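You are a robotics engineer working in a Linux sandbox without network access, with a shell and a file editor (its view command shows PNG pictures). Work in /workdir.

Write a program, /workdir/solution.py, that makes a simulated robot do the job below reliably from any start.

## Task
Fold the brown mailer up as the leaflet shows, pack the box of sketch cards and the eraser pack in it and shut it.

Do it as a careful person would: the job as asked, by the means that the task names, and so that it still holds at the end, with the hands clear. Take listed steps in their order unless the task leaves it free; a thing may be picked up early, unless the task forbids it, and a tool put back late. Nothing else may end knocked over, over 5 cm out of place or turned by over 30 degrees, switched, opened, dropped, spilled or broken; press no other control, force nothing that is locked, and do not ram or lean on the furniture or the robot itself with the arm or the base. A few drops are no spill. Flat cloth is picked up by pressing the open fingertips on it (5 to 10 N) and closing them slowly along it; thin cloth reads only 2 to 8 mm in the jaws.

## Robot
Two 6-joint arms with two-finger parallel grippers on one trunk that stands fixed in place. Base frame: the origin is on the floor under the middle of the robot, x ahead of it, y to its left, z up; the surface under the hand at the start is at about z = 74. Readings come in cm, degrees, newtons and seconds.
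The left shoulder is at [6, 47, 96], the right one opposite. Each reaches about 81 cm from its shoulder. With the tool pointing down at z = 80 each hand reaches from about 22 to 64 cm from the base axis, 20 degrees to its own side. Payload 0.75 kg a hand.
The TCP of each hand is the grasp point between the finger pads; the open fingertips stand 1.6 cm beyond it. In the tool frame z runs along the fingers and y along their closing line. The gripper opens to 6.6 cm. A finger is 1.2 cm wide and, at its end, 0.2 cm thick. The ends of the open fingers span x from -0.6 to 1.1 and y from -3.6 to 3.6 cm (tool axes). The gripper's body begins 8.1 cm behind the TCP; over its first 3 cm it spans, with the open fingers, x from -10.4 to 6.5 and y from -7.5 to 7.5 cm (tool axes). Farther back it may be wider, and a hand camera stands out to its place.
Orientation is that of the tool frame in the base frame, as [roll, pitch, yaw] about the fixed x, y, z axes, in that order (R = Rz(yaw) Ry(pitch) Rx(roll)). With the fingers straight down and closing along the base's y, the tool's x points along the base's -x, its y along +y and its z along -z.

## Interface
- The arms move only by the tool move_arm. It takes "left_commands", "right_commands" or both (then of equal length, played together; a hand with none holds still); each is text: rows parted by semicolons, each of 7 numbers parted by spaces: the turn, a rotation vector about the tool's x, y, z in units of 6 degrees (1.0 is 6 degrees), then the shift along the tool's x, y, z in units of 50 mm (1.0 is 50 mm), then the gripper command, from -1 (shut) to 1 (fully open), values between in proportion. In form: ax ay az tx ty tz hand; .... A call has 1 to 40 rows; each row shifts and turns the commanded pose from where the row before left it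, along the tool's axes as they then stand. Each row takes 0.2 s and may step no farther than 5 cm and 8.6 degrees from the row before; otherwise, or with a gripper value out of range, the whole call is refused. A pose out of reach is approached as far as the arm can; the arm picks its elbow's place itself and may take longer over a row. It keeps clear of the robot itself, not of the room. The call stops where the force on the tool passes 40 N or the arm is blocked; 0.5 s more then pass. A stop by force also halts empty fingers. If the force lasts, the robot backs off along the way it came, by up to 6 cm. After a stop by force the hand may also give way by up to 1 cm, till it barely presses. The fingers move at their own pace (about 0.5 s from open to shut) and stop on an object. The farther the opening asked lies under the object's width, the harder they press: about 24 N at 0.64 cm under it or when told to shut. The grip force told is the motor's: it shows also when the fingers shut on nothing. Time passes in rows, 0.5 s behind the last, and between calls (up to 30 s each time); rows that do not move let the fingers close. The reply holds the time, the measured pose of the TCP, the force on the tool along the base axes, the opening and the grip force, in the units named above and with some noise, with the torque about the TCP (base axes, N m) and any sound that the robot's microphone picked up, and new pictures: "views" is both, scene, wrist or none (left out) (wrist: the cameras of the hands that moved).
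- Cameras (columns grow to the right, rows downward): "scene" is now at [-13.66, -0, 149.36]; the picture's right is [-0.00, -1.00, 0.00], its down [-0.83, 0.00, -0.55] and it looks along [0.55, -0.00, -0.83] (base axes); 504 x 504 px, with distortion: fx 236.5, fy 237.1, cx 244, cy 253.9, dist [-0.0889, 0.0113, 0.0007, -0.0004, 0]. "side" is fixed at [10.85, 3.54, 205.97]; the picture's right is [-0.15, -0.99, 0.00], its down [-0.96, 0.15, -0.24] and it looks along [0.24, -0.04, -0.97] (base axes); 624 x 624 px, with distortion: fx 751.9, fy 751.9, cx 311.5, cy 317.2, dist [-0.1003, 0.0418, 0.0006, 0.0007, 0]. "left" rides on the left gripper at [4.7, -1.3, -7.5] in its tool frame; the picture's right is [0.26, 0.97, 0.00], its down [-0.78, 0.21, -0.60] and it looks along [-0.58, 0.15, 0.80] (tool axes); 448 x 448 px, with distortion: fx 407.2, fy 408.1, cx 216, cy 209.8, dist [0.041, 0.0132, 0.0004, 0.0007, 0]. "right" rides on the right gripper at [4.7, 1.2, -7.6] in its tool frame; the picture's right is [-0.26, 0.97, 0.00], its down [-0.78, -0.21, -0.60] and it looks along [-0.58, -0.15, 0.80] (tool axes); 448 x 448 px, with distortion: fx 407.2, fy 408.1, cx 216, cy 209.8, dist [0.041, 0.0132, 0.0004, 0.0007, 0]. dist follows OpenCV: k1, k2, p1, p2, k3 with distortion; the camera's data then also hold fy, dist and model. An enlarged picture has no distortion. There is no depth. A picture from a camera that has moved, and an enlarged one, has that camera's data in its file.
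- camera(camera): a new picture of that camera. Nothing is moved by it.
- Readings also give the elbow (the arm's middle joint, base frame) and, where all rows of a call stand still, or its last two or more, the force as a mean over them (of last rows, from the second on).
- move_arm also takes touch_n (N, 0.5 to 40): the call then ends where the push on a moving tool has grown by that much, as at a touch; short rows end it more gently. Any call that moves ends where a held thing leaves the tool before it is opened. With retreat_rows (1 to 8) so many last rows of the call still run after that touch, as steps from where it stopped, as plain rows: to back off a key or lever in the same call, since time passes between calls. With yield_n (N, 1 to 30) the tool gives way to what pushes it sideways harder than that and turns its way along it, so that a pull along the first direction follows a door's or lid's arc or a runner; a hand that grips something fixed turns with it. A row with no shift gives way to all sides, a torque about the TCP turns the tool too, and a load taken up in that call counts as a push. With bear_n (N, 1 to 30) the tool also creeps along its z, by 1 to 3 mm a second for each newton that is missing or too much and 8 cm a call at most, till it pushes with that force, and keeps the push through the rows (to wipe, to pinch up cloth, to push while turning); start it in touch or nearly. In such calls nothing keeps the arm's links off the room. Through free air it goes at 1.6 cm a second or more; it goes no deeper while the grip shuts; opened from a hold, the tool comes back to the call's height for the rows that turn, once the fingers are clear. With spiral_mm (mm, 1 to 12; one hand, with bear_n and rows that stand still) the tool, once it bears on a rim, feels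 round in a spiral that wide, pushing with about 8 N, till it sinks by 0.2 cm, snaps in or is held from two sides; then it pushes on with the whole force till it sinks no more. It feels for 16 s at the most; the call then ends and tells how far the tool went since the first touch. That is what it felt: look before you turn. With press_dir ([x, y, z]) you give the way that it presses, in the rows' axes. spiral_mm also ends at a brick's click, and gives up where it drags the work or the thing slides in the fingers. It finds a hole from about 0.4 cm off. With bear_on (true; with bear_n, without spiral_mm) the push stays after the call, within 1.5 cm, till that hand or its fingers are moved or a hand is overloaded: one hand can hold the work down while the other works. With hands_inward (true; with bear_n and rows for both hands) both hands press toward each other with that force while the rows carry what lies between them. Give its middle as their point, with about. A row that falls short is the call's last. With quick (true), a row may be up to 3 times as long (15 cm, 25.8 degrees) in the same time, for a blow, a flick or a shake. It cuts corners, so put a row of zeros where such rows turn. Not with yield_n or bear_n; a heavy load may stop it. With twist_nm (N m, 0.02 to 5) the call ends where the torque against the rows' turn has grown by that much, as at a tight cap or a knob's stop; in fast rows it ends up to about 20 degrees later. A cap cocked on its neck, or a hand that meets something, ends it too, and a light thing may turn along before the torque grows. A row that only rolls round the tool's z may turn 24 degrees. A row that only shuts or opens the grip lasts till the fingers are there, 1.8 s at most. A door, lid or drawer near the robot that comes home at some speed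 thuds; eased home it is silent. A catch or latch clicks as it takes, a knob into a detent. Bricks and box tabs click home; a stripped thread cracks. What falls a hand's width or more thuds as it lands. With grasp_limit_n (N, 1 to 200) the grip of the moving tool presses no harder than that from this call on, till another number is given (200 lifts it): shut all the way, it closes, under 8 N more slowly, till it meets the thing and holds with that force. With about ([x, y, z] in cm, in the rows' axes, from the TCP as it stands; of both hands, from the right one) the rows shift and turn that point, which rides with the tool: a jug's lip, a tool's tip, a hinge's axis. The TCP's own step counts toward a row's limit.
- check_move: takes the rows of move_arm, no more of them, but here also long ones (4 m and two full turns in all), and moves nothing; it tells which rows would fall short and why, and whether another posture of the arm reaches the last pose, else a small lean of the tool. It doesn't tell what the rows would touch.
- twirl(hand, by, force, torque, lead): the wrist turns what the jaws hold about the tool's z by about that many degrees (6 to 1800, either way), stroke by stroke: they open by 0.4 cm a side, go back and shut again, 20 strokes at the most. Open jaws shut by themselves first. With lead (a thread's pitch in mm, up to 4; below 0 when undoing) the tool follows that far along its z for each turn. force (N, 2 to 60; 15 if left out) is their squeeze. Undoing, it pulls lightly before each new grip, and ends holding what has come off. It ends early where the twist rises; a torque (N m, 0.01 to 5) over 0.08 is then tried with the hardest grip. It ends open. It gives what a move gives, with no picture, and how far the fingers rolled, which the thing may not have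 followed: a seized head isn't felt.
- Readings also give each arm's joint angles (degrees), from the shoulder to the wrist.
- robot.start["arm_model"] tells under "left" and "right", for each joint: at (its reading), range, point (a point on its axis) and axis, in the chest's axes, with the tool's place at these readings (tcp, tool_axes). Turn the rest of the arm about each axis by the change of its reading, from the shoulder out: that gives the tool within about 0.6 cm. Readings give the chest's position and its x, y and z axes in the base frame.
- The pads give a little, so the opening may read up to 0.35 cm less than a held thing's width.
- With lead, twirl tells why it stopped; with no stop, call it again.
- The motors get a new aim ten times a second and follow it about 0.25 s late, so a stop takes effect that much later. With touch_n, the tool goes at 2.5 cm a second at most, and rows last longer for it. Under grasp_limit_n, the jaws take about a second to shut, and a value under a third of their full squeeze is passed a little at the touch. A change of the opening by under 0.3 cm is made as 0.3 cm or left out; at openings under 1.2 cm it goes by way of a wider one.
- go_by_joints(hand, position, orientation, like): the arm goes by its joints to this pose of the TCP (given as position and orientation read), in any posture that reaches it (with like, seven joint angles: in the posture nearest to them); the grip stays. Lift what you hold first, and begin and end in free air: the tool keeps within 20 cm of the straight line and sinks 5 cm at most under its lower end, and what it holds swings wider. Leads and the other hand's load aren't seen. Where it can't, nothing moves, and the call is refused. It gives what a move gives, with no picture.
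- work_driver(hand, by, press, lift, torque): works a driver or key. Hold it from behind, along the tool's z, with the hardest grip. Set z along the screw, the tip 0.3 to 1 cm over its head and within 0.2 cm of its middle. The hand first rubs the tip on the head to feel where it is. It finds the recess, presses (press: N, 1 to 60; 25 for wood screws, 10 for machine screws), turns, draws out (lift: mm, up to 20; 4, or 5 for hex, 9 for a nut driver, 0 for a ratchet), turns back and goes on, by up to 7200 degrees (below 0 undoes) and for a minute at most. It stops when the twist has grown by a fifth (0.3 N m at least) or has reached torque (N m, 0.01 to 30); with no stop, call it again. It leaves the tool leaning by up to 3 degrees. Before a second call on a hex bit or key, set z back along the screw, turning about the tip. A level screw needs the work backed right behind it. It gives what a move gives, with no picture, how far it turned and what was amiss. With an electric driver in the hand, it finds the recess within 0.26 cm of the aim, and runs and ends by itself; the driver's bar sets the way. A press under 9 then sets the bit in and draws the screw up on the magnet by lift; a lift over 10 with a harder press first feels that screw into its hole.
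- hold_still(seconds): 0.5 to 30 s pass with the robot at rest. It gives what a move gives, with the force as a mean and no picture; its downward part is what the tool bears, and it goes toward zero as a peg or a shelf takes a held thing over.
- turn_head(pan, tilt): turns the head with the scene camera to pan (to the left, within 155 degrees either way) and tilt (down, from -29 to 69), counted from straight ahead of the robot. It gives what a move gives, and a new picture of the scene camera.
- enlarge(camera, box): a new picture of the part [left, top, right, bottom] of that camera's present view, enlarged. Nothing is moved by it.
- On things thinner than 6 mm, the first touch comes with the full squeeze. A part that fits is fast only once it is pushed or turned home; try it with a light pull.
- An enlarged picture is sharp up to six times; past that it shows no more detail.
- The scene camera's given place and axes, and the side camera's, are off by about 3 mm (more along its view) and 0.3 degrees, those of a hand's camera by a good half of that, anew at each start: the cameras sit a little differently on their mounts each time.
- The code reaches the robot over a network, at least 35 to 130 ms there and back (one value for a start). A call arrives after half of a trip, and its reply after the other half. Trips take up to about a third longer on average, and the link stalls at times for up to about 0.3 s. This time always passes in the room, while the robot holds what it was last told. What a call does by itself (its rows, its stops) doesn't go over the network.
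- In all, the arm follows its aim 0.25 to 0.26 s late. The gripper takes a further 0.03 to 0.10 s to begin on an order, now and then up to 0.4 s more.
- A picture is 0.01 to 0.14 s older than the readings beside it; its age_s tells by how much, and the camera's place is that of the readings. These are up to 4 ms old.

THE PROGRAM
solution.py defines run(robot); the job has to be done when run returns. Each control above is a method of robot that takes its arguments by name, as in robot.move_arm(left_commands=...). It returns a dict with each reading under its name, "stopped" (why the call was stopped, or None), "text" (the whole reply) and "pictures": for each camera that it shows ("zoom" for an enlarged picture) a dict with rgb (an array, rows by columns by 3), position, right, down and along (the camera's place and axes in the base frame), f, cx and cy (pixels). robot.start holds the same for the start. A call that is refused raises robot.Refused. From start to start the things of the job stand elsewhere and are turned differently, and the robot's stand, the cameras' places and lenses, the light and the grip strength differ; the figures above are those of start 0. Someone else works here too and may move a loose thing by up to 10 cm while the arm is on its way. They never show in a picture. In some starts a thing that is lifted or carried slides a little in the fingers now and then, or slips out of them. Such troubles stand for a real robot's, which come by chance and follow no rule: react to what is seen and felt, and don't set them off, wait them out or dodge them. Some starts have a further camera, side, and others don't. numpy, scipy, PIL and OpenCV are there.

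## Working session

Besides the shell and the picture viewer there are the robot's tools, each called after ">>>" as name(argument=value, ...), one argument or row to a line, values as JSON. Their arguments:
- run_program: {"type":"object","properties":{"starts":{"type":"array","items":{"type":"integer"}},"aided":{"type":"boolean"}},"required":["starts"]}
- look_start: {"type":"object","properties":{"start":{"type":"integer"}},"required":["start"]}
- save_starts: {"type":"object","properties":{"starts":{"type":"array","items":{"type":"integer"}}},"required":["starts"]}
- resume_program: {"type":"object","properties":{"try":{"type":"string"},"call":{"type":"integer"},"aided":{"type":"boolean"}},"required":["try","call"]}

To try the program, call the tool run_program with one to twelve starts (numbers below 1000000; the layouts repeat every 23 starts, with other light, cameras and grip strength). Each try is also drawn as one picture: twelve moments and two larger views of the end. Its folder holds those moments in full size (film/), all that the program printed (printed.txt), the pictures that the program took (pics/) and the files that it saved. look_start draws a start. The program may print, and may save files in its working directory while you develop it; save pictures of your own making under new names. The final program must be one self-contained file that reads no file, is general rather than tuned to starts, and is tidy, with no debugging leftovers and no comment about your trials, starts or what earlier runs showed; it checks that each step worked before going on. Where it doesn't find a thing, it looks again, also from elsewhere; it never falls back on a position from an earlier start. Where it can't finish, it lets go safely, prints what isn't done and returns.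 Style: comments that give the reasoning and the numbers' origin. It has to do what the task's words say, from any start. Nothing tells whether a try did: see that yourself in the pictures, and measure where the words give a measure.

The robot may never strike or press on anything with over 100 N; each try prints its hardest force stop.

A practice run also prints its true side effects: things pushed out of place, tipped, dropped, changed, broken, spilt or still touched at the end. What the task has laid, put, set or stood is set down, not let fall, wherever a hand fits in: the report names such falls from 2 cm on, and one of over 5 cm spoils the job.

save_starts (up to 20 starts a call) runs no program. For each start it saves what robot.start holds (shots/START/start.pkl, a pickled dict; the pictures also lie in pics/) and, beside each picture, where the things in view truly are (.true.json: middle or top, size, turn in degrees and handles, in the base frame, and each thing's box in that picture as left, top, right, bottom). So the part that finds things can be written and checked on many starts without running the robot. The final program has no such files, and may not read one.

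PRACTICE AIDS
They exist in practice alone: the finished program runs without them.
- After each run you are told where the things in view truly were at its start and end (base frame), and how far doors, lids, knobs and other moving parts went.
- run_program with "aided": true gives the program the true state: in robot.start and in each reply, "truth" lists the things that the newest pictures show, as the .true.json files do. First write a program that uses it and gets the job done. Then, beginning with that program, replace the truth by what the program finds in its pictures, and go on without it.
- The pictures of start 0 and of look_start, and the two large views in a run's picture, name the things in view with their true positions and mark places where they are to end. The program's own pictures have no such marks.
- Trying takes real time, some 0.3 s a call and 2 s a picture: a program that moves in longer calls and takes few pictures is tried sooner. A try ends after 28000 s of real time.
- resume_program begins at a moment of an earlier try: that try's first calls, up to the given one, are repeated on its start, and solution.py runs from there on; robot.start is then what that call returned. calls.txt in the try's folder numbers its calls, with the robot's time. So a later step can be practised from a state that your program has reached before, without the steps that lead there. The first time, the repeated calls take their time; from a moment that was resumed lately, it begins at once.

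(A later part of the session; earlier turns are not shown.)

View /workdir/pics/m.png

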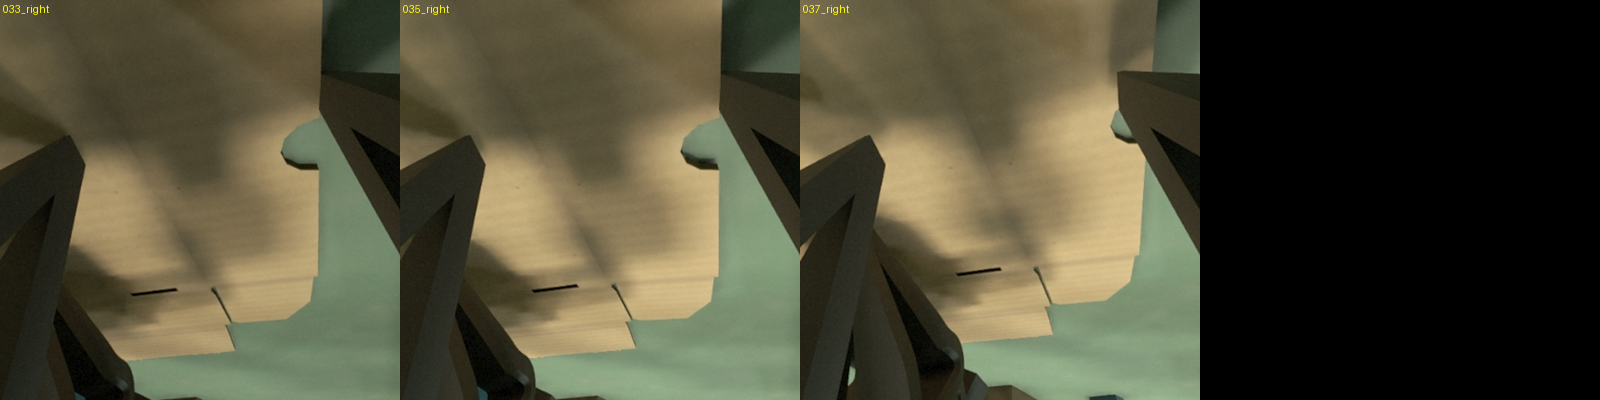

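```bash
cd /workdir; ls; ls runs; cat src/a_geom.py src/b_model.py src/c_arm.py
```

```text
dev
pics
runs
shots
solution.py
src
start0
002_start0
003_start0
004_start0
005_start2
006_start2
006_start8
007_start2
008_start2
009_start2
010_start2
011_start2
import cv2
import numpy as np
from scipy.optimize import least_squares
from scipy.spatial.transform import Rotation

LEFT, RIGHT = 1, -1                     # a side is the sign of y (or v) on it
SIDES = (LEFT, RIGHT)
NAME = {LEFT: "left", RIGHT: "right"}
X, Y, Z = np.eye(3)


class Trouble(Exception):
    """A step did not work; the text says what is not done."""


# ---------------------------------------------------------------------------
# Geometry (cm and degrees; poses are 4 x 4 matrices)
# ---------------------------------------------------------------------------

def sin(a):
    return np.sin(np.radians(a))


def cos(a):
    return np.cos(np.radians(a))


def norm(v):
    return float(np.linalg.norm(v))


def unit(v):
    return np.asarray(v, float) / norm(v)


def turn(axis, degrees):
    return cv2.Rodrigues(unit(axis) * np.radians(degrees))[0]


def turn_vector(R):
    """The rotation vector of R, in degrees."""
    return np.degrees(Rotation.from_matrix(R).as_rotvec())


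def pose(p, R=np.eye(3)):
    T = np.eye(4)
    T[:3, :3], T[:3, 3] = R, p
    return T


def inv(T):
    return pose(-T[:3, :3].T @ T[:3, 3], T[:3, :3].T)


def apply(T, points):
    return np.asarray(points, float) @ T[:3, :3].T + T[:3, 3]


def about(point, R):
    """The motion that turns by R about a point."""
    return pose(point - R @ np.asarray(point, float), R)


def nudge(x, centre=np.zeros(3)):
    """A shift x[:3] with a turn by the rotation vector x[3:6] about centre."""
    R = cv2.Rodrigues(np.radians(np.asarray(x[3:6], float)))[0]
    return pose(x[:3] + centre - R @ centre, R)


def flat_pose(x, y, z, yaw):
    return pose([x, y, z], turn(Z, yaw))


def yaw_of(T):
    return float(np.degrees(np.arctan2(T[1, 0], T[0, 0])))


def between(A, B, f):
    R = cv2.Rodrigues(np.radians(turn_vector(A[:3, :3].T @ B[:3, :3])) * f)[0]
    return pose(A[:3, 3] + (B[:3, 3] - A[:3, 3]) * f, A[:3, :3] @ R)


# ---------------------------------------------------------------------------
# The mailer. Its frame lies on the table under the middle of the floor:
# u from the front wall to the lid, v to the left, w up. The outline was
# measured in an enlarged picture of the flat blank, to about 0.3 mm.
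# ---------------------------------------------------------------------------

CARD = 0.25             # thickness of the board
HALF_U = 5.9            # middle of the floor to the front and back creases
HALF_V = 9.3            # middle of the floor to the side creases
WALL = 5.3              # height of the walls
EAR_V = 9.0             # the ears' creases
LID = 11.45             # lid, from its hinge to the crease of the tuck flap
WING_V = 8.27           # the lid wings' creases


class Panel:
    def __init__(self, parent, hinge, axis, outline):
        self.parent = parent
        self.hinge = np.array([*hinge, CARD / 2])
        self.axis = np.array(axis, float)       # positive angles fold the panel in
        self.outline = np.array(outline, float)


def make_panels():
    """Panels by name, each after its parent; those of one side as (name, side)."""
    def both_v(half):
        return half + [(u, -v) for u, v in half[::-1]]

    def both_u(half):
        return half + [(-u, v) for u, v in half[::-1]]

    panels = {
        "floor": Panel(None, (0, 0), Z, both_v([(-HALF_U, HALF_V), (HALF_U, HALF_V)])),
        "front": Panel("floor", (-HALF_U, 0), Y, both_v(
            [(-5.9, 9.0), (-11.2, 9.0), (-11.2, 1.1), (-10.65, 0.95), (-10.25, 0.55), (-10.1, 0.01)])),
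        "back": Panel("floor", (HALF_U, 0), -Y, both_v([(5.9, 9.0), (11.2, 9.0)])),
        "lid": Panel("back", (11.2, 0), -Y, both_v([(11.2, 8.27), (22.65, 8.27)])),
        "tuck": Panel("lid", (22.65, 0), -Y, both_v(
            [(22.65, 7.73), (25.14, 7.73), (25.95, 7.56), (26.67, 7.1), (27.15, 6.4), (27.33, 5.52)])),
    }
    ear = [(6.2, 9.0), (6.2, 14.02), (6.57, 14.42), (9.4, 14.42), (10.8, 11.97), (11.0, 9.0)]
    for s in SIDES:
        for name, parent, crease, outline in (
                ("outer", "floor", HALF_V, both_u([(5.9, 9.3), (6.06, 9.9), (6.06, 14.65)])),
                ("rim", ("outer", s), 14.65, both_u([(5.62, 14.65), (5.62, 15.3)])),
                ("inner", ("rim", s), 15.3, both_u(
                    [(5.62, 15.3), (5.33, 20.35), (4.3, 20.35), (4.05, 20.66), (2.15, 20.66), (1.9, 20.35)])),
                ("front ear", "front", EAR_V, [(-u, v) for u, v in ear]),
                ("back ear", "back", EAR_V, ear),
                ("wing", "lid", WING_V,
                 [(11.45, 8.27), (11.58, 8.9), (11.97, 9.62), (12.64, 10.36), (13.7, 11.18), (14.9, 11.9),
                  (16.3, 12.56), (20.43, 12.56), (22.0, 8.27)])):
            panels[name, s] = Panel(parent, (0, s * crease), s * X, np.array(outline) * [1, s])
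    return panels


PANELS = make_panels()
SLOTS = [np.array([(1.87, 8.43), (4.3, 8.43), (4.3, 8.89), (1.87, 8.89)]) * [a, b]
         for a in (1, -1) for b in (1, -1)]


def panel_frames(angles):
    """For each panel, the motion from where it lies in the flat blank to where it is folded."""
    frames = {}
    for name, panel in PANELS.items():
        frames[name] = np.eye(4) if panel.parent is None else \
            frames[panel.parent] @ about(panel.hinge, turn(panel.axis, angles.get(name, 0.0)))
    return frames


def lift(outline, w):
    return np.c_[outline, np.full(len(outline), w)]


# ---------------------------------------------------------------------------
# The arms
# ---------------------------------------------------------------------------

TIP = pose([0.25, 0.0, 1.55])   # the middle of the fingertips, in the tool frame
OPEN = 6.6
DOWN = np.diag([-1.0, 1.0, -1.0])
# Friction leaves each joint so many degrees behind its aim (measured in free air).
JOINT_LAG = np.array([0.25, 0.56, 0.46, 0.12, 0.09, 0.3])
JOINT_SAG = np.array([0.0, -0.14, 0.0, 0.0, -0.1, 0.0])


def aim(side, out=0.0, back=0.0, spin=0.0):
    """A hand's orientation, mirrored for the right hand.

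    From fingers down and closing along v, the hand spins about the vertical
    (at -90 the fingers close along u and the hand camera looks inward). Then
    the wrist leans back (to +u) and out (to the hand's own side).
    """
    return turn(X, -side * out) @ turn(Y, back) @ turn(Z, side * spin) @ DOWN


class Hand:
    """One arm. Its poses are those of the fingertips' middle, where they truly are."""

    def __init__(self, side, start):
        self.side, self.name = side, NAME[side]
        model = start["arm_model"][self.name]
        chest = pose(start["chest position"], np.array(start["chest axes"]).T)
        self.real = [k for k, axis in enumerate(model["axis"]) if norm(axis) > 0.5]
        self.at = np.array(model["at"])[self.real]
        self.limits = np.array(model["range"])[self.real]
        self.points = apply(chest, model["point"])[self.real]
        self.axes = np.array([unit(model["axis"][k]) for k in self.real]) @ chest[:3, :3].T
        tool = Rotation.from_matrix(np.array(model["tool_axes"]).T).as_matrix()
        self.home = chest @ pose(model["tcp"], tool) @ TIP
        self.offsets = np.zeros(6)      # true joint angles minus their readings
        self.mount = np.eye(4)          # the hand camera's true pose in the frame of its given one
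        self.opening = start[self.name + "_opening"]
        self.read(start)
        self.adopt()

    def forward(self, q, jacobian=False):
        T, axes, points = np.eye(4), [], []
        for axis, point, angle in zip(self.axes, self.points, q - self.at):
            axes.append(T[:3, :3] @ axis)
            points.append(apply(T, point))
            T = T @ about(point, turn(axis, angle))
        T = T @ self.home
        if not jacobian:
            return T
        return T, np.vstack([np.cross(axes, T[:3, 3] - np.array(points)).T, np.array(axes).T])

    def inverse(self, goal, q):
        """The joint angles near q that reach goal, or come closest (damped Newton steps)."""
        weight = np.array([1, 1, 1, 20, 20, 20])        # a radian counts as the hand's length
        for _ in range(60):
            T, J = self.forward(q, True)
            miss = weight * np.r_[goal[:3, 3] - T[:3, 3], np.radians(turn_vector(goal[:3, :3] @ T[:3, :3].T))]
            if norm(miss) < 1e-3:
                break
            J = J * weight[:, None]
            step = np.linalg.solve(J.T @ J + (0.02 + norm(miss)) * np.eye(6), J.T @ miss)
            q = q + np.degrees(step) * min(1.0, 0.3 / np.abs(step).max())
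        return q

    def read(self, reply):
        R = Rotation.from_euler("xyz", reply[self.name + "_orientation"], degrees=True).as_matrix()
        self.reading = pose(reply[self.name + "_position"], R) @ TIP
        # The pose is given more finely than the joint angles.
        self.q_read = self.inverse(self.reading, np.array(reply[self.name + "_joint angles"])[self.real])
        self.width = reply[self.name + "_opening"]
        self.force = np.array(reply[self.name + "_force"])

    def adopt(self):
        """Take the present pose for the commanded one, as the robot does after a stop."""
        self.sent, self.q_goal, self.way = self.reading, self.q_read, np.zeros(6)

    @property
    def now(self):
        return self.forward(self.q_read + self.offsets)

    @property
    def goal(self):
        return self.forward(self.q_goal + self.offsets)

    @property
    def lag(self):
        """From where the fingertips are to where they are meant to be."""
        return self.goal[:3, 3] - self.now[:3, 3]

    def row(self, goal, opening):
        """The row that takes the fingertips to goal, each joint aimed ahead by its friction."""
        q = self.inverse(goal, self.q_goal + self.offsets) - self.offsets
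        self.way = np.clip(self.way + (q - self.q_goal) / 0.1, -1, 1)
        sent = self.forward(q + JOINT_SAG + JOINT_LAG * self.way)
        step = TIP @ inv(self.sent) @ sent @ inv(TIP)
        self.sent, self.q_goal, self.opening = sent, q, opening
        numbers = [*turn_vector(step[:3, :3]) / 6, *step[:3, 3] / 5, np.clip(2 * opening / OPEN - 1, -1, 1)]
        return " ".join("%.5f" % n for n in numbers)


def finger(T, opening, way):
    """The hand's pose that puts one finger, the one on the side of the direction way, at T."""
    return T @ pose([0, -np.sign(T[:3, 1] @ way) * opening / 2, 0])


class Arms:
    def __init__(self, robot):
        self.robot = robot
        self.hands = {s: Hand(s, robot.start) for s in SIDES}
        self.heard = ""

    def __getitem__(self, side):
        return self.hands[side]

    def move(self, paths, grip=None, speed=3.5, rest=0, **options):
        """Move the hands through their waypoints together, by up to speed cm a row.

        paths gives each moving side a pose or a list of them. grip gives sides
        the opening that they have from the first row on.
        """
        paths = {s: [self[s].goal] + (p if isinstance(p, list) else [p]) for s, p in paths.items()}
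        for s in grip or {}:
            paths.setdefault(s, [self[s].goal] * 2)
        legs = max(len(p) for p in paths.values()) - 1
        poses = {s: [] for s in paths}
        for k in range(legs):
            ends = {s: (p[min(k, len(p) - 1)], p[min(k + 1, len(p) - 1)]) for s, p in paths.items()}
            count = max(max(norm(B[:3, 3] - A[:3, 3]) / speed,
                            norm(turn_vector(A[:3, :3].T @ B[:3, :3])) / min(7.0, 8 * speed))
                        for A, B in ends.values())
            count = max(1, int(np.ceil(count - 1e-6)))
            for s, (A, B) in ends.items():
                poses[s] += [between(A, B, (i + 1) / count) for i in range(count)]
        poses = {s: p + p[-1:] * rest for s, p in poses.items()}
        total = max(len(p) for p in poses.values())
        for first in range(0, total, 40):
            commands = {NAME[s] + "_commands": "; ".join(
                self[s].row(T, (grip or {}).get(s, self[s].opening)) for T in p[first:first + 40])
                for s, p in poses.items()}
            reply = self.robot.move_arm(**commands, **options)
            self.take(reply, list(poses))
        return reply

    def take(self, reply, moved):
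        for hand in self.hands.values():
            hand.read(reply)
        cut = [s for s in moved if reply["stopped"] or any(k.startswith(NAME[s] + " hand") for k in reply)]
        for s in cut:
            self[s].adopt()
        if cut:
            raise Trouble("a move was cut short: %s" % (reply["stopped"] or [v for k, v in reply.items() if " hand" in k]))
```

```bash
cd /workdir; cat src/d_vision.py src/e_setup.py dev/harness.py dev/mk.sh dev/log.sh
```

```text
# ---------------------------------------------------------------------------
# Pictures
# ---------------------------------------------------------------------------

class View:
    """A picture with its lens and the camera's given pose."""

    def __init__(self, picture):
        self.rgb = np.asarray(picture["rgb"])
        self.size = self.rgb.shape[0]
        self.f = np.array([picture["f"], picture.get("fy", picture["f"])], float)
        self.centre = np.array([picture["cx"], picture["cy"]], float)
        self.dist = picture.get("dist")
        axes = np.array([picture["right"], picture["down"], picture["along"]], float).T
        self.given = pose(picture["position"], Rotation.from_matrix(axes).as_matrix())
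        self.pose = self.given
        smooth = cv2.GaussianBlur(self.rgb.astype(np.float32), (0, 0), 1.0)
        total = smooth.sum(2) + 12
        self.bright = total / 3
        self.warm = (smooth[..., 0] - smooth[..., 1]) / total      # brown card high, green table low

    def pixels(self, Q):
        """Where points in the camera's frame show."""
        p = Q[..., :2] / np.maximum(Q[..., 2:], 0.5)
        if self.dist is not None:
            k1, k2, p1, p2, k3 = self.dist
            x, y = p[..., 0], p[..., 1]
            r = np.minimum(x * x + y * y, 2.5)
            gain = 1 + r * (k1 + r * (k2 + r * k3))
            p = np.stack([x * gain + 2 * p1 * x * y + p2 * (r + 2 * x * x),
                          y * gain + 2 * p2 * x * y + p1 * (r + 2 * y * y)], -1)
        return p * self.f + self.centre

    def project(self, points):
        return self.pixels(apply(inv(self.pose), points))


def sample(image, px):
    px = px.astype(np.float32)
    return cv2.remap(image, px[..., 0], px[..., 1], cv2.INTER_LINEAR,
                     borderMode=cv2.BORDER_CONSTANT, borderValue=(np.nan,) * 4)


def blank_rim():
    """Points along the flat blank's cut edges, with their outward normals."""
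    scale, shift = 20, np.array([14, 22])
    mask = np.zeros((45 * scale, 45 * scale), np.uint8)
    outlines = [p.outline for p in PANELS.values()] + SLOTS
    for k, outline in enumerate(outlines):
        cv2.fillPoly(mask, [np.round((outline + shift) * scale * 16).astype(np.int32)], int(k < len(PANELS)), shift=4)

    def card(points):
        cell = np.round((points + shift) * scale).astype(int)
        return mask[cell[:, 1], cell[:, 0]] > 0

    points, normals = [], []
    for outline in outlines:
        for a, b in zip(outline, np.roll(outline, -1, 0)):
            count = int(norm(b - a) / 0.35)
            if count < 2:
                continue
            along = a + (b - a) * ((np.arange(count) + 0.5) / count)[:, None]
            for n in unit([b[1] - a[1], a[0] - b[0]]) * np.array([[1], [-1]]):
                cut = card(along - 0.15 * n) & ~card(along + 0.15 * n) & ~card(along + 0.3 * n)
                points += list(along[cut])
                normals += [n] * int(cut.sum())
    return lift(np.array(points), CARD), lift(np.array(normals), 0)


RIM_POINTS, RIM_NORMALS = blank_rim()


def warmth_levels(view):
    """The warmth of the table and of the card, as the two clusters of the well lit pixels."""
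    values = view.warm[view.bright > 0.5 * np.percentile(view.bright, 70)][::7]
    low, high = np.percentile(values, [3, 97])
    for _ in range(8):
        middle = (low + high) / 2
        low, high = np.median(values[values <= middle]), np.median(values[values > middle])
    return float(low), float(high)


def match_rim(view, C, reach, levels):
    """Seek the blank's edges within reach pixels of where the pose C (blank in camera) shows them.

    Returns the points on the blank, where they are seen, and the edge's normal there.
    """
    low, high = levels
    P = RIM_POINTS.copy()
    P[((inv(C)[:3, 3] - P) * RIM_NORMALS).sum(1) > 0, 2] = 0       # a cut face that shows ends at the table
    Q = apply(C, P)
    px = view.pixels(Q)
    along = view.pixels(apply(C, P + 0.05 * np.cross(Z, RIM_NORMALS))) - px
    n = along[:, ::-1] * [1, -1] / (np.linalg.norm(along, axis=1)[:, None] + 1e-9)
    n *= np.sign((n * (view.pixels(apply(C, P + 0.05 * RIM_NORMALS)) - px)).sum(1))[:, None]
    shown = (Q[:, 2] > 3) & (px > 3).all(1) & (px < view.size - 3).all(1)
    P, px, n = P[shown], px[shown], n[shown]
    if not len(P):
        return P, px, n
    steps = np.arange(-reach - 2, reach + 2.1, 0.5)
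    line = px[:, None] + steps[None, :, None] * n[:, None]
    warm, bright = sample(view.warm, line), sample(view.bright, line)
    middle, dark = (low + high) / 2, 0.3 * np.percentile(view.bright, 70)
    edge = (warm[:, :-8] > middle) & (warm[:, 8:] < middle) & (warm[:, :-8] - warm[:, 8:] > 0.35 * (high - low)) \
        & (np.minimum(bright[:, :-8], bright[:, 8:]) > dark)
    slope = np.nan_to_num(warm[:, 2:-6] - warm[:, 6:-2]) * edge
    peak = (slope > 0.8 * slope.max(1, keepdims=True)) \
        & (np.abs(np.arange(slope.shape[1]) - slope.argmax(1)[:, None]) < 5)
    offset = (slope * peak * steps[4:-4]).sum(1) / ((slope * peak).sum(1) + 1e-9)
    found = slope.max(1) > 0
    return P[found], (px + offset[:, None] * n)[found], n[found]


def fit_blank(view, C, slide=0):
    """The flat blank's pose in the camera's frame, from the guess C, and the edge points that fit.

    With slide, the guess may be so many pixels off.
    """
    levels = low, high = warmth_levels(view)
    if slide:
        seen = np.clip((view.warm - (low + high) / 2) / (high - low) * 3, -1, 1) \
            * (view.bright > 0.4 * np.percentile(view.bright, 70))
        drawn = np.full((view.size + 2 * slide,) * 2, -1, np.float32)
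        for panel in PANELS.values():
            Q = apply(C, lift(panel.outline, CARD))
            if Q[:, 2].min() > 2:
                cv2.fillPoly(drawn, [np.round(np.clip(view.pixels(Q), -5e3, 5e3) + slide).astype(np.int32)], 1)
        score = cv2.matchTemplate(drawn, seen.astype(np.float32), cv2.TM_CCORR)
        dy, dx = np.degrees((np.array(np.unravel_index(score.argmax(), score.shape)) - slide) / view.f[0])
        C = nudge([0, 0, 0, dy, -dx, 0]) @ C
    for reach in (25, 18, 12, 8, 5, 4, 3) if slide else (8, 5, 4, 3):
        P, px, n = match_rim(view, C, reach, levels)
        if len(P) < 30:
            return C, (P[:0], px[:0], n[:0])
        Q = apply(C, P)
        fit = least_squares(lambda x: ((view.pixels(apply(nudge(x, Q.mean(0)), Q)) - px) * n).sum(1), np.zeros(6),
                            loss="cauchy", f_scale=max(0.5, reach / 5), x_scale=[1, 1, 1, 3, 3, 3], max_nfev=20)
        C = nudge(fit.x, Q.mean(0)) @ C
    good = np.abs(fit.fun) < 1.5
    return C, (P[good], px[good], n[good])


def from_above(view, image, z, x_range, y_range, scale):
    """An image of the view as the plane at height z looks from above (rows: x, columns: y)."""
    x, y = np.meshgrid(np.arange(*x_range, 1 / scale), np.arange(*y_range, 1 / scale), indexing="ij")
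    return sample(image, view.project(np.stack([x, y, np.full_like(x, z)], -1)))


def seek_blank(view, table):
    """The flat blank's rough pose: its outline is tried at every place and turn."""
    scale, x_range, y_range, half = 2, (-10, 90), (-62, 62), 30
    low, high = warmth_levels(view)
    seen = np.clip((view.warm - (low + high) / 2) / (high - low) * 3, -1, 1) \
        * (view.bright > 0.4 * np.percentile(view.bright, 70))
    seen = np.nan_to_num(from_above(view, seen.astype(np.float32), table, x_range, y_range, scale))
    best = (-np.inf, None)
    for yaw in range(-90, 91, 3):
        drawn = np.zeros((2 * half * scale + 1,) * 2, np.float32)
        for panel in PANELS.values():
            px = (panel.outline @ turn(Z, yaw)[:2, :2].T + half)[:, ::-1] * scale
            cv2.fillPoly(drawn, [np.round(px).astype(np.int32)], 1)
        area = drawn.sum()
        drawn = 2 * drawn - cv2.dilate(drawn, np.ones((9, 9)))
        score = cv2.matchTemplate(seen, drawn, cv2.TM_CCORR) / area
        row, column = np.unravel_index(score.argmax(), score.shape)
        if score.max() > best[0]:
            best = score.max(), flat_pose(x_range[0] + half + row / scale, y_range[0] + half + column / scale, table, yaw)
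    return best[1] if best[0] > 0.6 else None


# ---------------------------------------------------------------------------
# Finding the blank and calibrating on it
# ---------------------------------------------------------------------------

TABLE = 74.0


class Setup:
    def __init__(self, robot):
        self.robot = robot
        self.arms = Arms(robot)
        self.M = None                   # the mailer's pose
        self.angles = {}                # its creases' angles
        self.head_fix = np.eye(4)       # the scene camera's true pose in the frame of its given one

    def place(self, side, u, v, w, R):
        """A hand pose in the mailer's frame; v counts toward the given side."""
        return self.M @ pose([u, side * v, w], R)

    def parked(self, side):
        return pose([32, side * 27, 100], aim(side, 10, 0, -60))

    def park(self, *sides):
        self.arms.move({s: self.parked(s) for s in sides or SIDES})

    def zoom(self, point, half):
        """An enlarged scene picture that spans half cm to each side of a point."""
        Q = apply(inv(self.head.given), point)
        x, y = self.head.pixels(Q)
        d = half / Q[2] * self.head.f[0]
        x, y = np.clip([x, y], d, self.head.size - d)
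        reply = self.robot.enlarge(camera="scene", box=[int(round(n)) for n in (x - d, y - d, x + d, y + d)])
        view = View(reply["pictures"]["zoom"])
        view.pose = view.given @ self.head_fix
        return view

    def hand_view(self, side, reply=None):
        hand = self.arms[side]
        reply = reply or self.robot.camera(camera=hand.name)
        view = View(reply["pictures"][hand.name])
        view.q, view.on_hand = hand.q_read, inv(hand.reading) @ view.given
        view.pose = hand.now @ view.on_hand @ hand.mount
        return view

    def begin(self):
        self.arms.move({s: pose(np.maximum(self.arms[s].now[:3, 3], [-99, -99, 100]), self.arms[s].now[:3, :3])
                        for s in SIDES}, grip={s: OPEN for s in SIDES})
        self.park()
        self.head = View(self.robot.turn_head(pan=0, tilt=54)["pictures"]["scene"])

    def find_blank(self):
        rough = seek_blank(self.zoom([42, 0, TABLE], 42), TABLE)
        if rough is None:
            raise Trouble("the flat mailer was not found")
        view = self.zoom(apply(rough, [7, 0, 0]), 25)
        C, edges = fit_blank(view, inv(view.pose) @ rough, slide=15)
        P, px, n = edges
        fit = least_squares(lambda x: ((view.project(apply(flat_pose(x[0], x[1], TABLE, x[2]), P)) - px) * n).sum(1),
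                            [rough[0, 3], rough[1, 3], yaw_of(rough)], loss="cauchy")
        self.M = flat_pose(fit.x[0], fit.x[1], TABLE, fit.x[2])
        return view, edges

    def calibrate(self):
        scene, scene_edges = self.find_blank()
        shots = []
        middle = self.M[:3, 3]
        for s in SIDES:
            for u, v, height, out, back, spin in ((2, 9, 21, 8, -5, 25), (4, 6, 15, 32, -12, -25), (1, 5, 22, 5, 0, -55),
                                                  (0, 6, 12, 15, -22, -95), (-2, 8, 17, 20, 8, -140), (2, 9, 14, 5, 20, -100)):
                R = aim(s, out, back, spin)
                look = R @ [-0.58, 0, 0.8]
                target = middle + [u, s * v, 0]
                target[1] = s * max(s * target[1], 3)
                tip = target + look * (height + 8) / look[2] - R @ [4.7, 0, -9.1]
                tip[0] = np.clip(tip[0], 26, 44)
                tip[1] = s * np.clip(s * tip[1], 0, 20)
                view = self.hand_view(s, self.arms.move({s: pose(tip, R)}, rest=1, views="wrist"))
                C, edges = fit_blank(view, inv(view.pose) @ self.M, slide=70)
                if len(edges[0]) > 80:
                    shots.append((s, view, edges))
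            self.park(s)
        self.shots = shots

        def misses(x):
            M = flat_pose(*x[:2], TABLE, x[2])
            out = []
            for s, view, (P, px, n) in shots + [(0, scene, scene_edges)]:
                if s:
                    k = 9 if s == LEFT else 21
                    camera = self.arms[s].forward(view.q + x[k:k + 6]) @ view.on_hand @ nudge(x[k + 6:k + 12])
                else:
                    camera = view.given @ nudge(x[3:9])
                out.append(((view.pixels(apply(inv(camera) @ M, P[::2])) - px[::2]) * n[::2]).sum(1) * 0.3)
            spread = np.r_[.3, .3, .6, .3, .3, .3, np.tile([1, .3, .3, 3, 3, 3, .15, .15, .4, .2, .2, .2], 2)]
            return np.concatenate(out + [x[3:] / spread])

        x = np.r_[self.M[:2, 3], yaw_of(self.M), np.zeros(30)]
        x = least_squares(misses, x, max_nfev=12).x
        fit = least_squares(misses, x, loss="soft_l1", max_nfev=12)
        x = fit.x
        self.M, self.head_fix = flat_pose(*x[:2], TABLE, x[2]), nudge(x[3:9])
        for s, k in ((LEFT, 9), (RIGHT, 21)):
            self.arms[s].offsets, self.arms[s].mount = x[k:k + 6], nudge(x[k + 6:k + 12])
        print('cal', len(shots), x[:3], x[3:9], x[9:21], x[21:], np.median(np.abs(fit.fun)) / .3)


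# ---- development harness
import pickle, glob, os, copy, traceback
np.set_printoptions(precision=2, suppress=True, linewidth=200)
TN={'front wall':'front','back wall':'back','lid':'lid'}
for _s in SIDES:
    for _a,_b in (('outer wall','outer'),('wall top','rim'),('inner wall','inner'),('front ear','front ear'),('back ear','back ear'),('lid wing','wing')): TN[NAME[_s]+' '+_a]=(_b,_s)
def short(n): return n if isinstance(n,str) else ''.join(w[0] for w in n[0].split()).upper()+{'outer':'u','rim':'m','inner':'n','wing':'g'}.get(n[0],'')+'LR'[n[1]<0].lower()
class Tap:
    def __init__(s,robot,n=0):
        s._r=robot; s.start=robot.start; s.Refused=robot.Refused; s.n=n; s.truth={}; s.fresh={}; s.t=0; s.note(robot.start)
    def note(s,r):
        s.t=r.get('t',s.t)
        for t in r.get('truth') or []:
            n=t['name'].replace('brown mailer ',''); n=TN.get(n,'tuck' if 'tuck' in n else n); s.truth[n]=t; s.fresh[n]=s.n
        if 'text' in r:
            for l in r['text'].split('\n'):
                if l and not l.startswith(('left_','right_','left joints','right joints','t:','chest','head','picture')) and 'it has an f' not in l and 'stops so far' not in l and 'truth' not in l: LOG('   >>',l[:200])
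    def __getattr__(s,name):
        def f(**k):
            s.n+=1; r=getattr(s._r,name)(**k); s.note(r); return r
        return f
_LOGF=[None]
def LOG(*a):
    if _LOGF[0] is None: _LOGF[0]=open('log.txt','w')
    print(*a,file=_LOGF[0],flush=True)
def true_M(job):
    t=job.robot.truth['brown mailer']; return flat_pose(t['centre'][0],t['centre'][1],74.,t['yaw']+90)
def true_angles(job): return {k:v['now'] for k,v in job.robot.truth.items() if 'now' in v}
def T(job,label='',cam='scene',half=20):
    if cam=='scene': job.zoom(apply(job.M,[2,0,3]),half)
    elif cam=='side':
        c=View(job.side_pic); Q=apply(inv(c.given),apply(job.M,[2,0,3])); x,y=c.pixels(Q); d=half/Q[2]*c.f[0]
        job.robot.enlarge(camera='side',box=[int(x-d),int(y-d),int(x+d),int(y+d)])
    elif cam: job.robot.camera(camera=cam)
    R=job.robot; t=R.truth.get('brown mailer')
    if t: LOG('T#%d'%R.n,label,t['centre'],t['yaw']+90,'tilt',t['tilt'],' '.join('%s=%.0f%s'%(short(k),v['now'],'' if R.fresh[k]==R.n else '?') for k,v in sorted(R.truth.items(),key=lambda kv:str(kv[0])) if 'now' in v and abs(v['now'])>.5))
def S(job,*sides):
    for s in sides:
        h=job.arms[s]; Mi=inv(job.M)
        LOG('  #%d'%job.robot.n,NAME[s][0],'at',(Mi@h.now)[:3,3],'lag',Mi[:3,:3]@h.lag,'F',Mi[:3,:3]@h.force,'o',h.width,'w%d'%h.q_read[4])
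def save(job,name):
    r=job.robot; job.robot=job.arms.robot=None
    pickle.dump((to_plain(job.__dict__),r.n,r.truth),open('state_%s.pkl'%name,'wb')); job.robot=job.arms.robot=r
    LOG('saved',name,'call',r.n,'t',r.t)
def to_plain(o):
    if isinstance(o,dict): return {k:to_plain(v) for k,v in o.items()}
    if isinstance(o,(list,tuple)): return type(o)(to_plain(v) for v in o)
    if type(o).__name__ in globals() and hasattr(o,'__dict__'): return {'__cls__':type(o).__name__,'d':to_plain(o.__dict__)}
    return o
def from_plain(o):
    if isinstance(o,dict):
        if '__cls__' in o:
            x=object.__new__(globals()[o['__cls__']]); x.__dict__=from_plain(o['d']); return x
        return {k:from_plain(v) for k,v in o.items()}
    if isinstance(o,(list,tuple)): return type(o)(from_plain(v) for v in o)
    return o
def load(robot,cls,run,name):
    d,n,truth=pickle.load(open(glob.glob('/workdir/runs/%s*/state_%s.pkl'%(run,name))[0],'rb'))
    job=object.__new__(cls); job.__dict__=from_plain(d); job.robot=job.arms.robot=Tap(robot,n)
    for k,v in truth.items(): job.robot.truth.setdefault(k,v); job.robot.fresh.setdefault(k,0)
    return job
def fresh(robot,cls):
    job=cls(Tap(robot)); job.side_pic=robot.start['pictures'].get('side'); return job
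#!/bin/bash
# build a development solution.py from src/*, the harness and the experiment on stdin
cd /workdir; cat src/[a-y]_*.py dev/harness.py - > solution.py; python3 -m py_compile solution.py; rm -rf __pycache__
#!/bin/bash
cd /workdir; n=$(ls runs | tail -1 | cut -c1-3); for d in runs/${1:-$n}_*; do echo "== $d"; cat $d/log.txt 2>/dev/null; done; date +%H:%M
```

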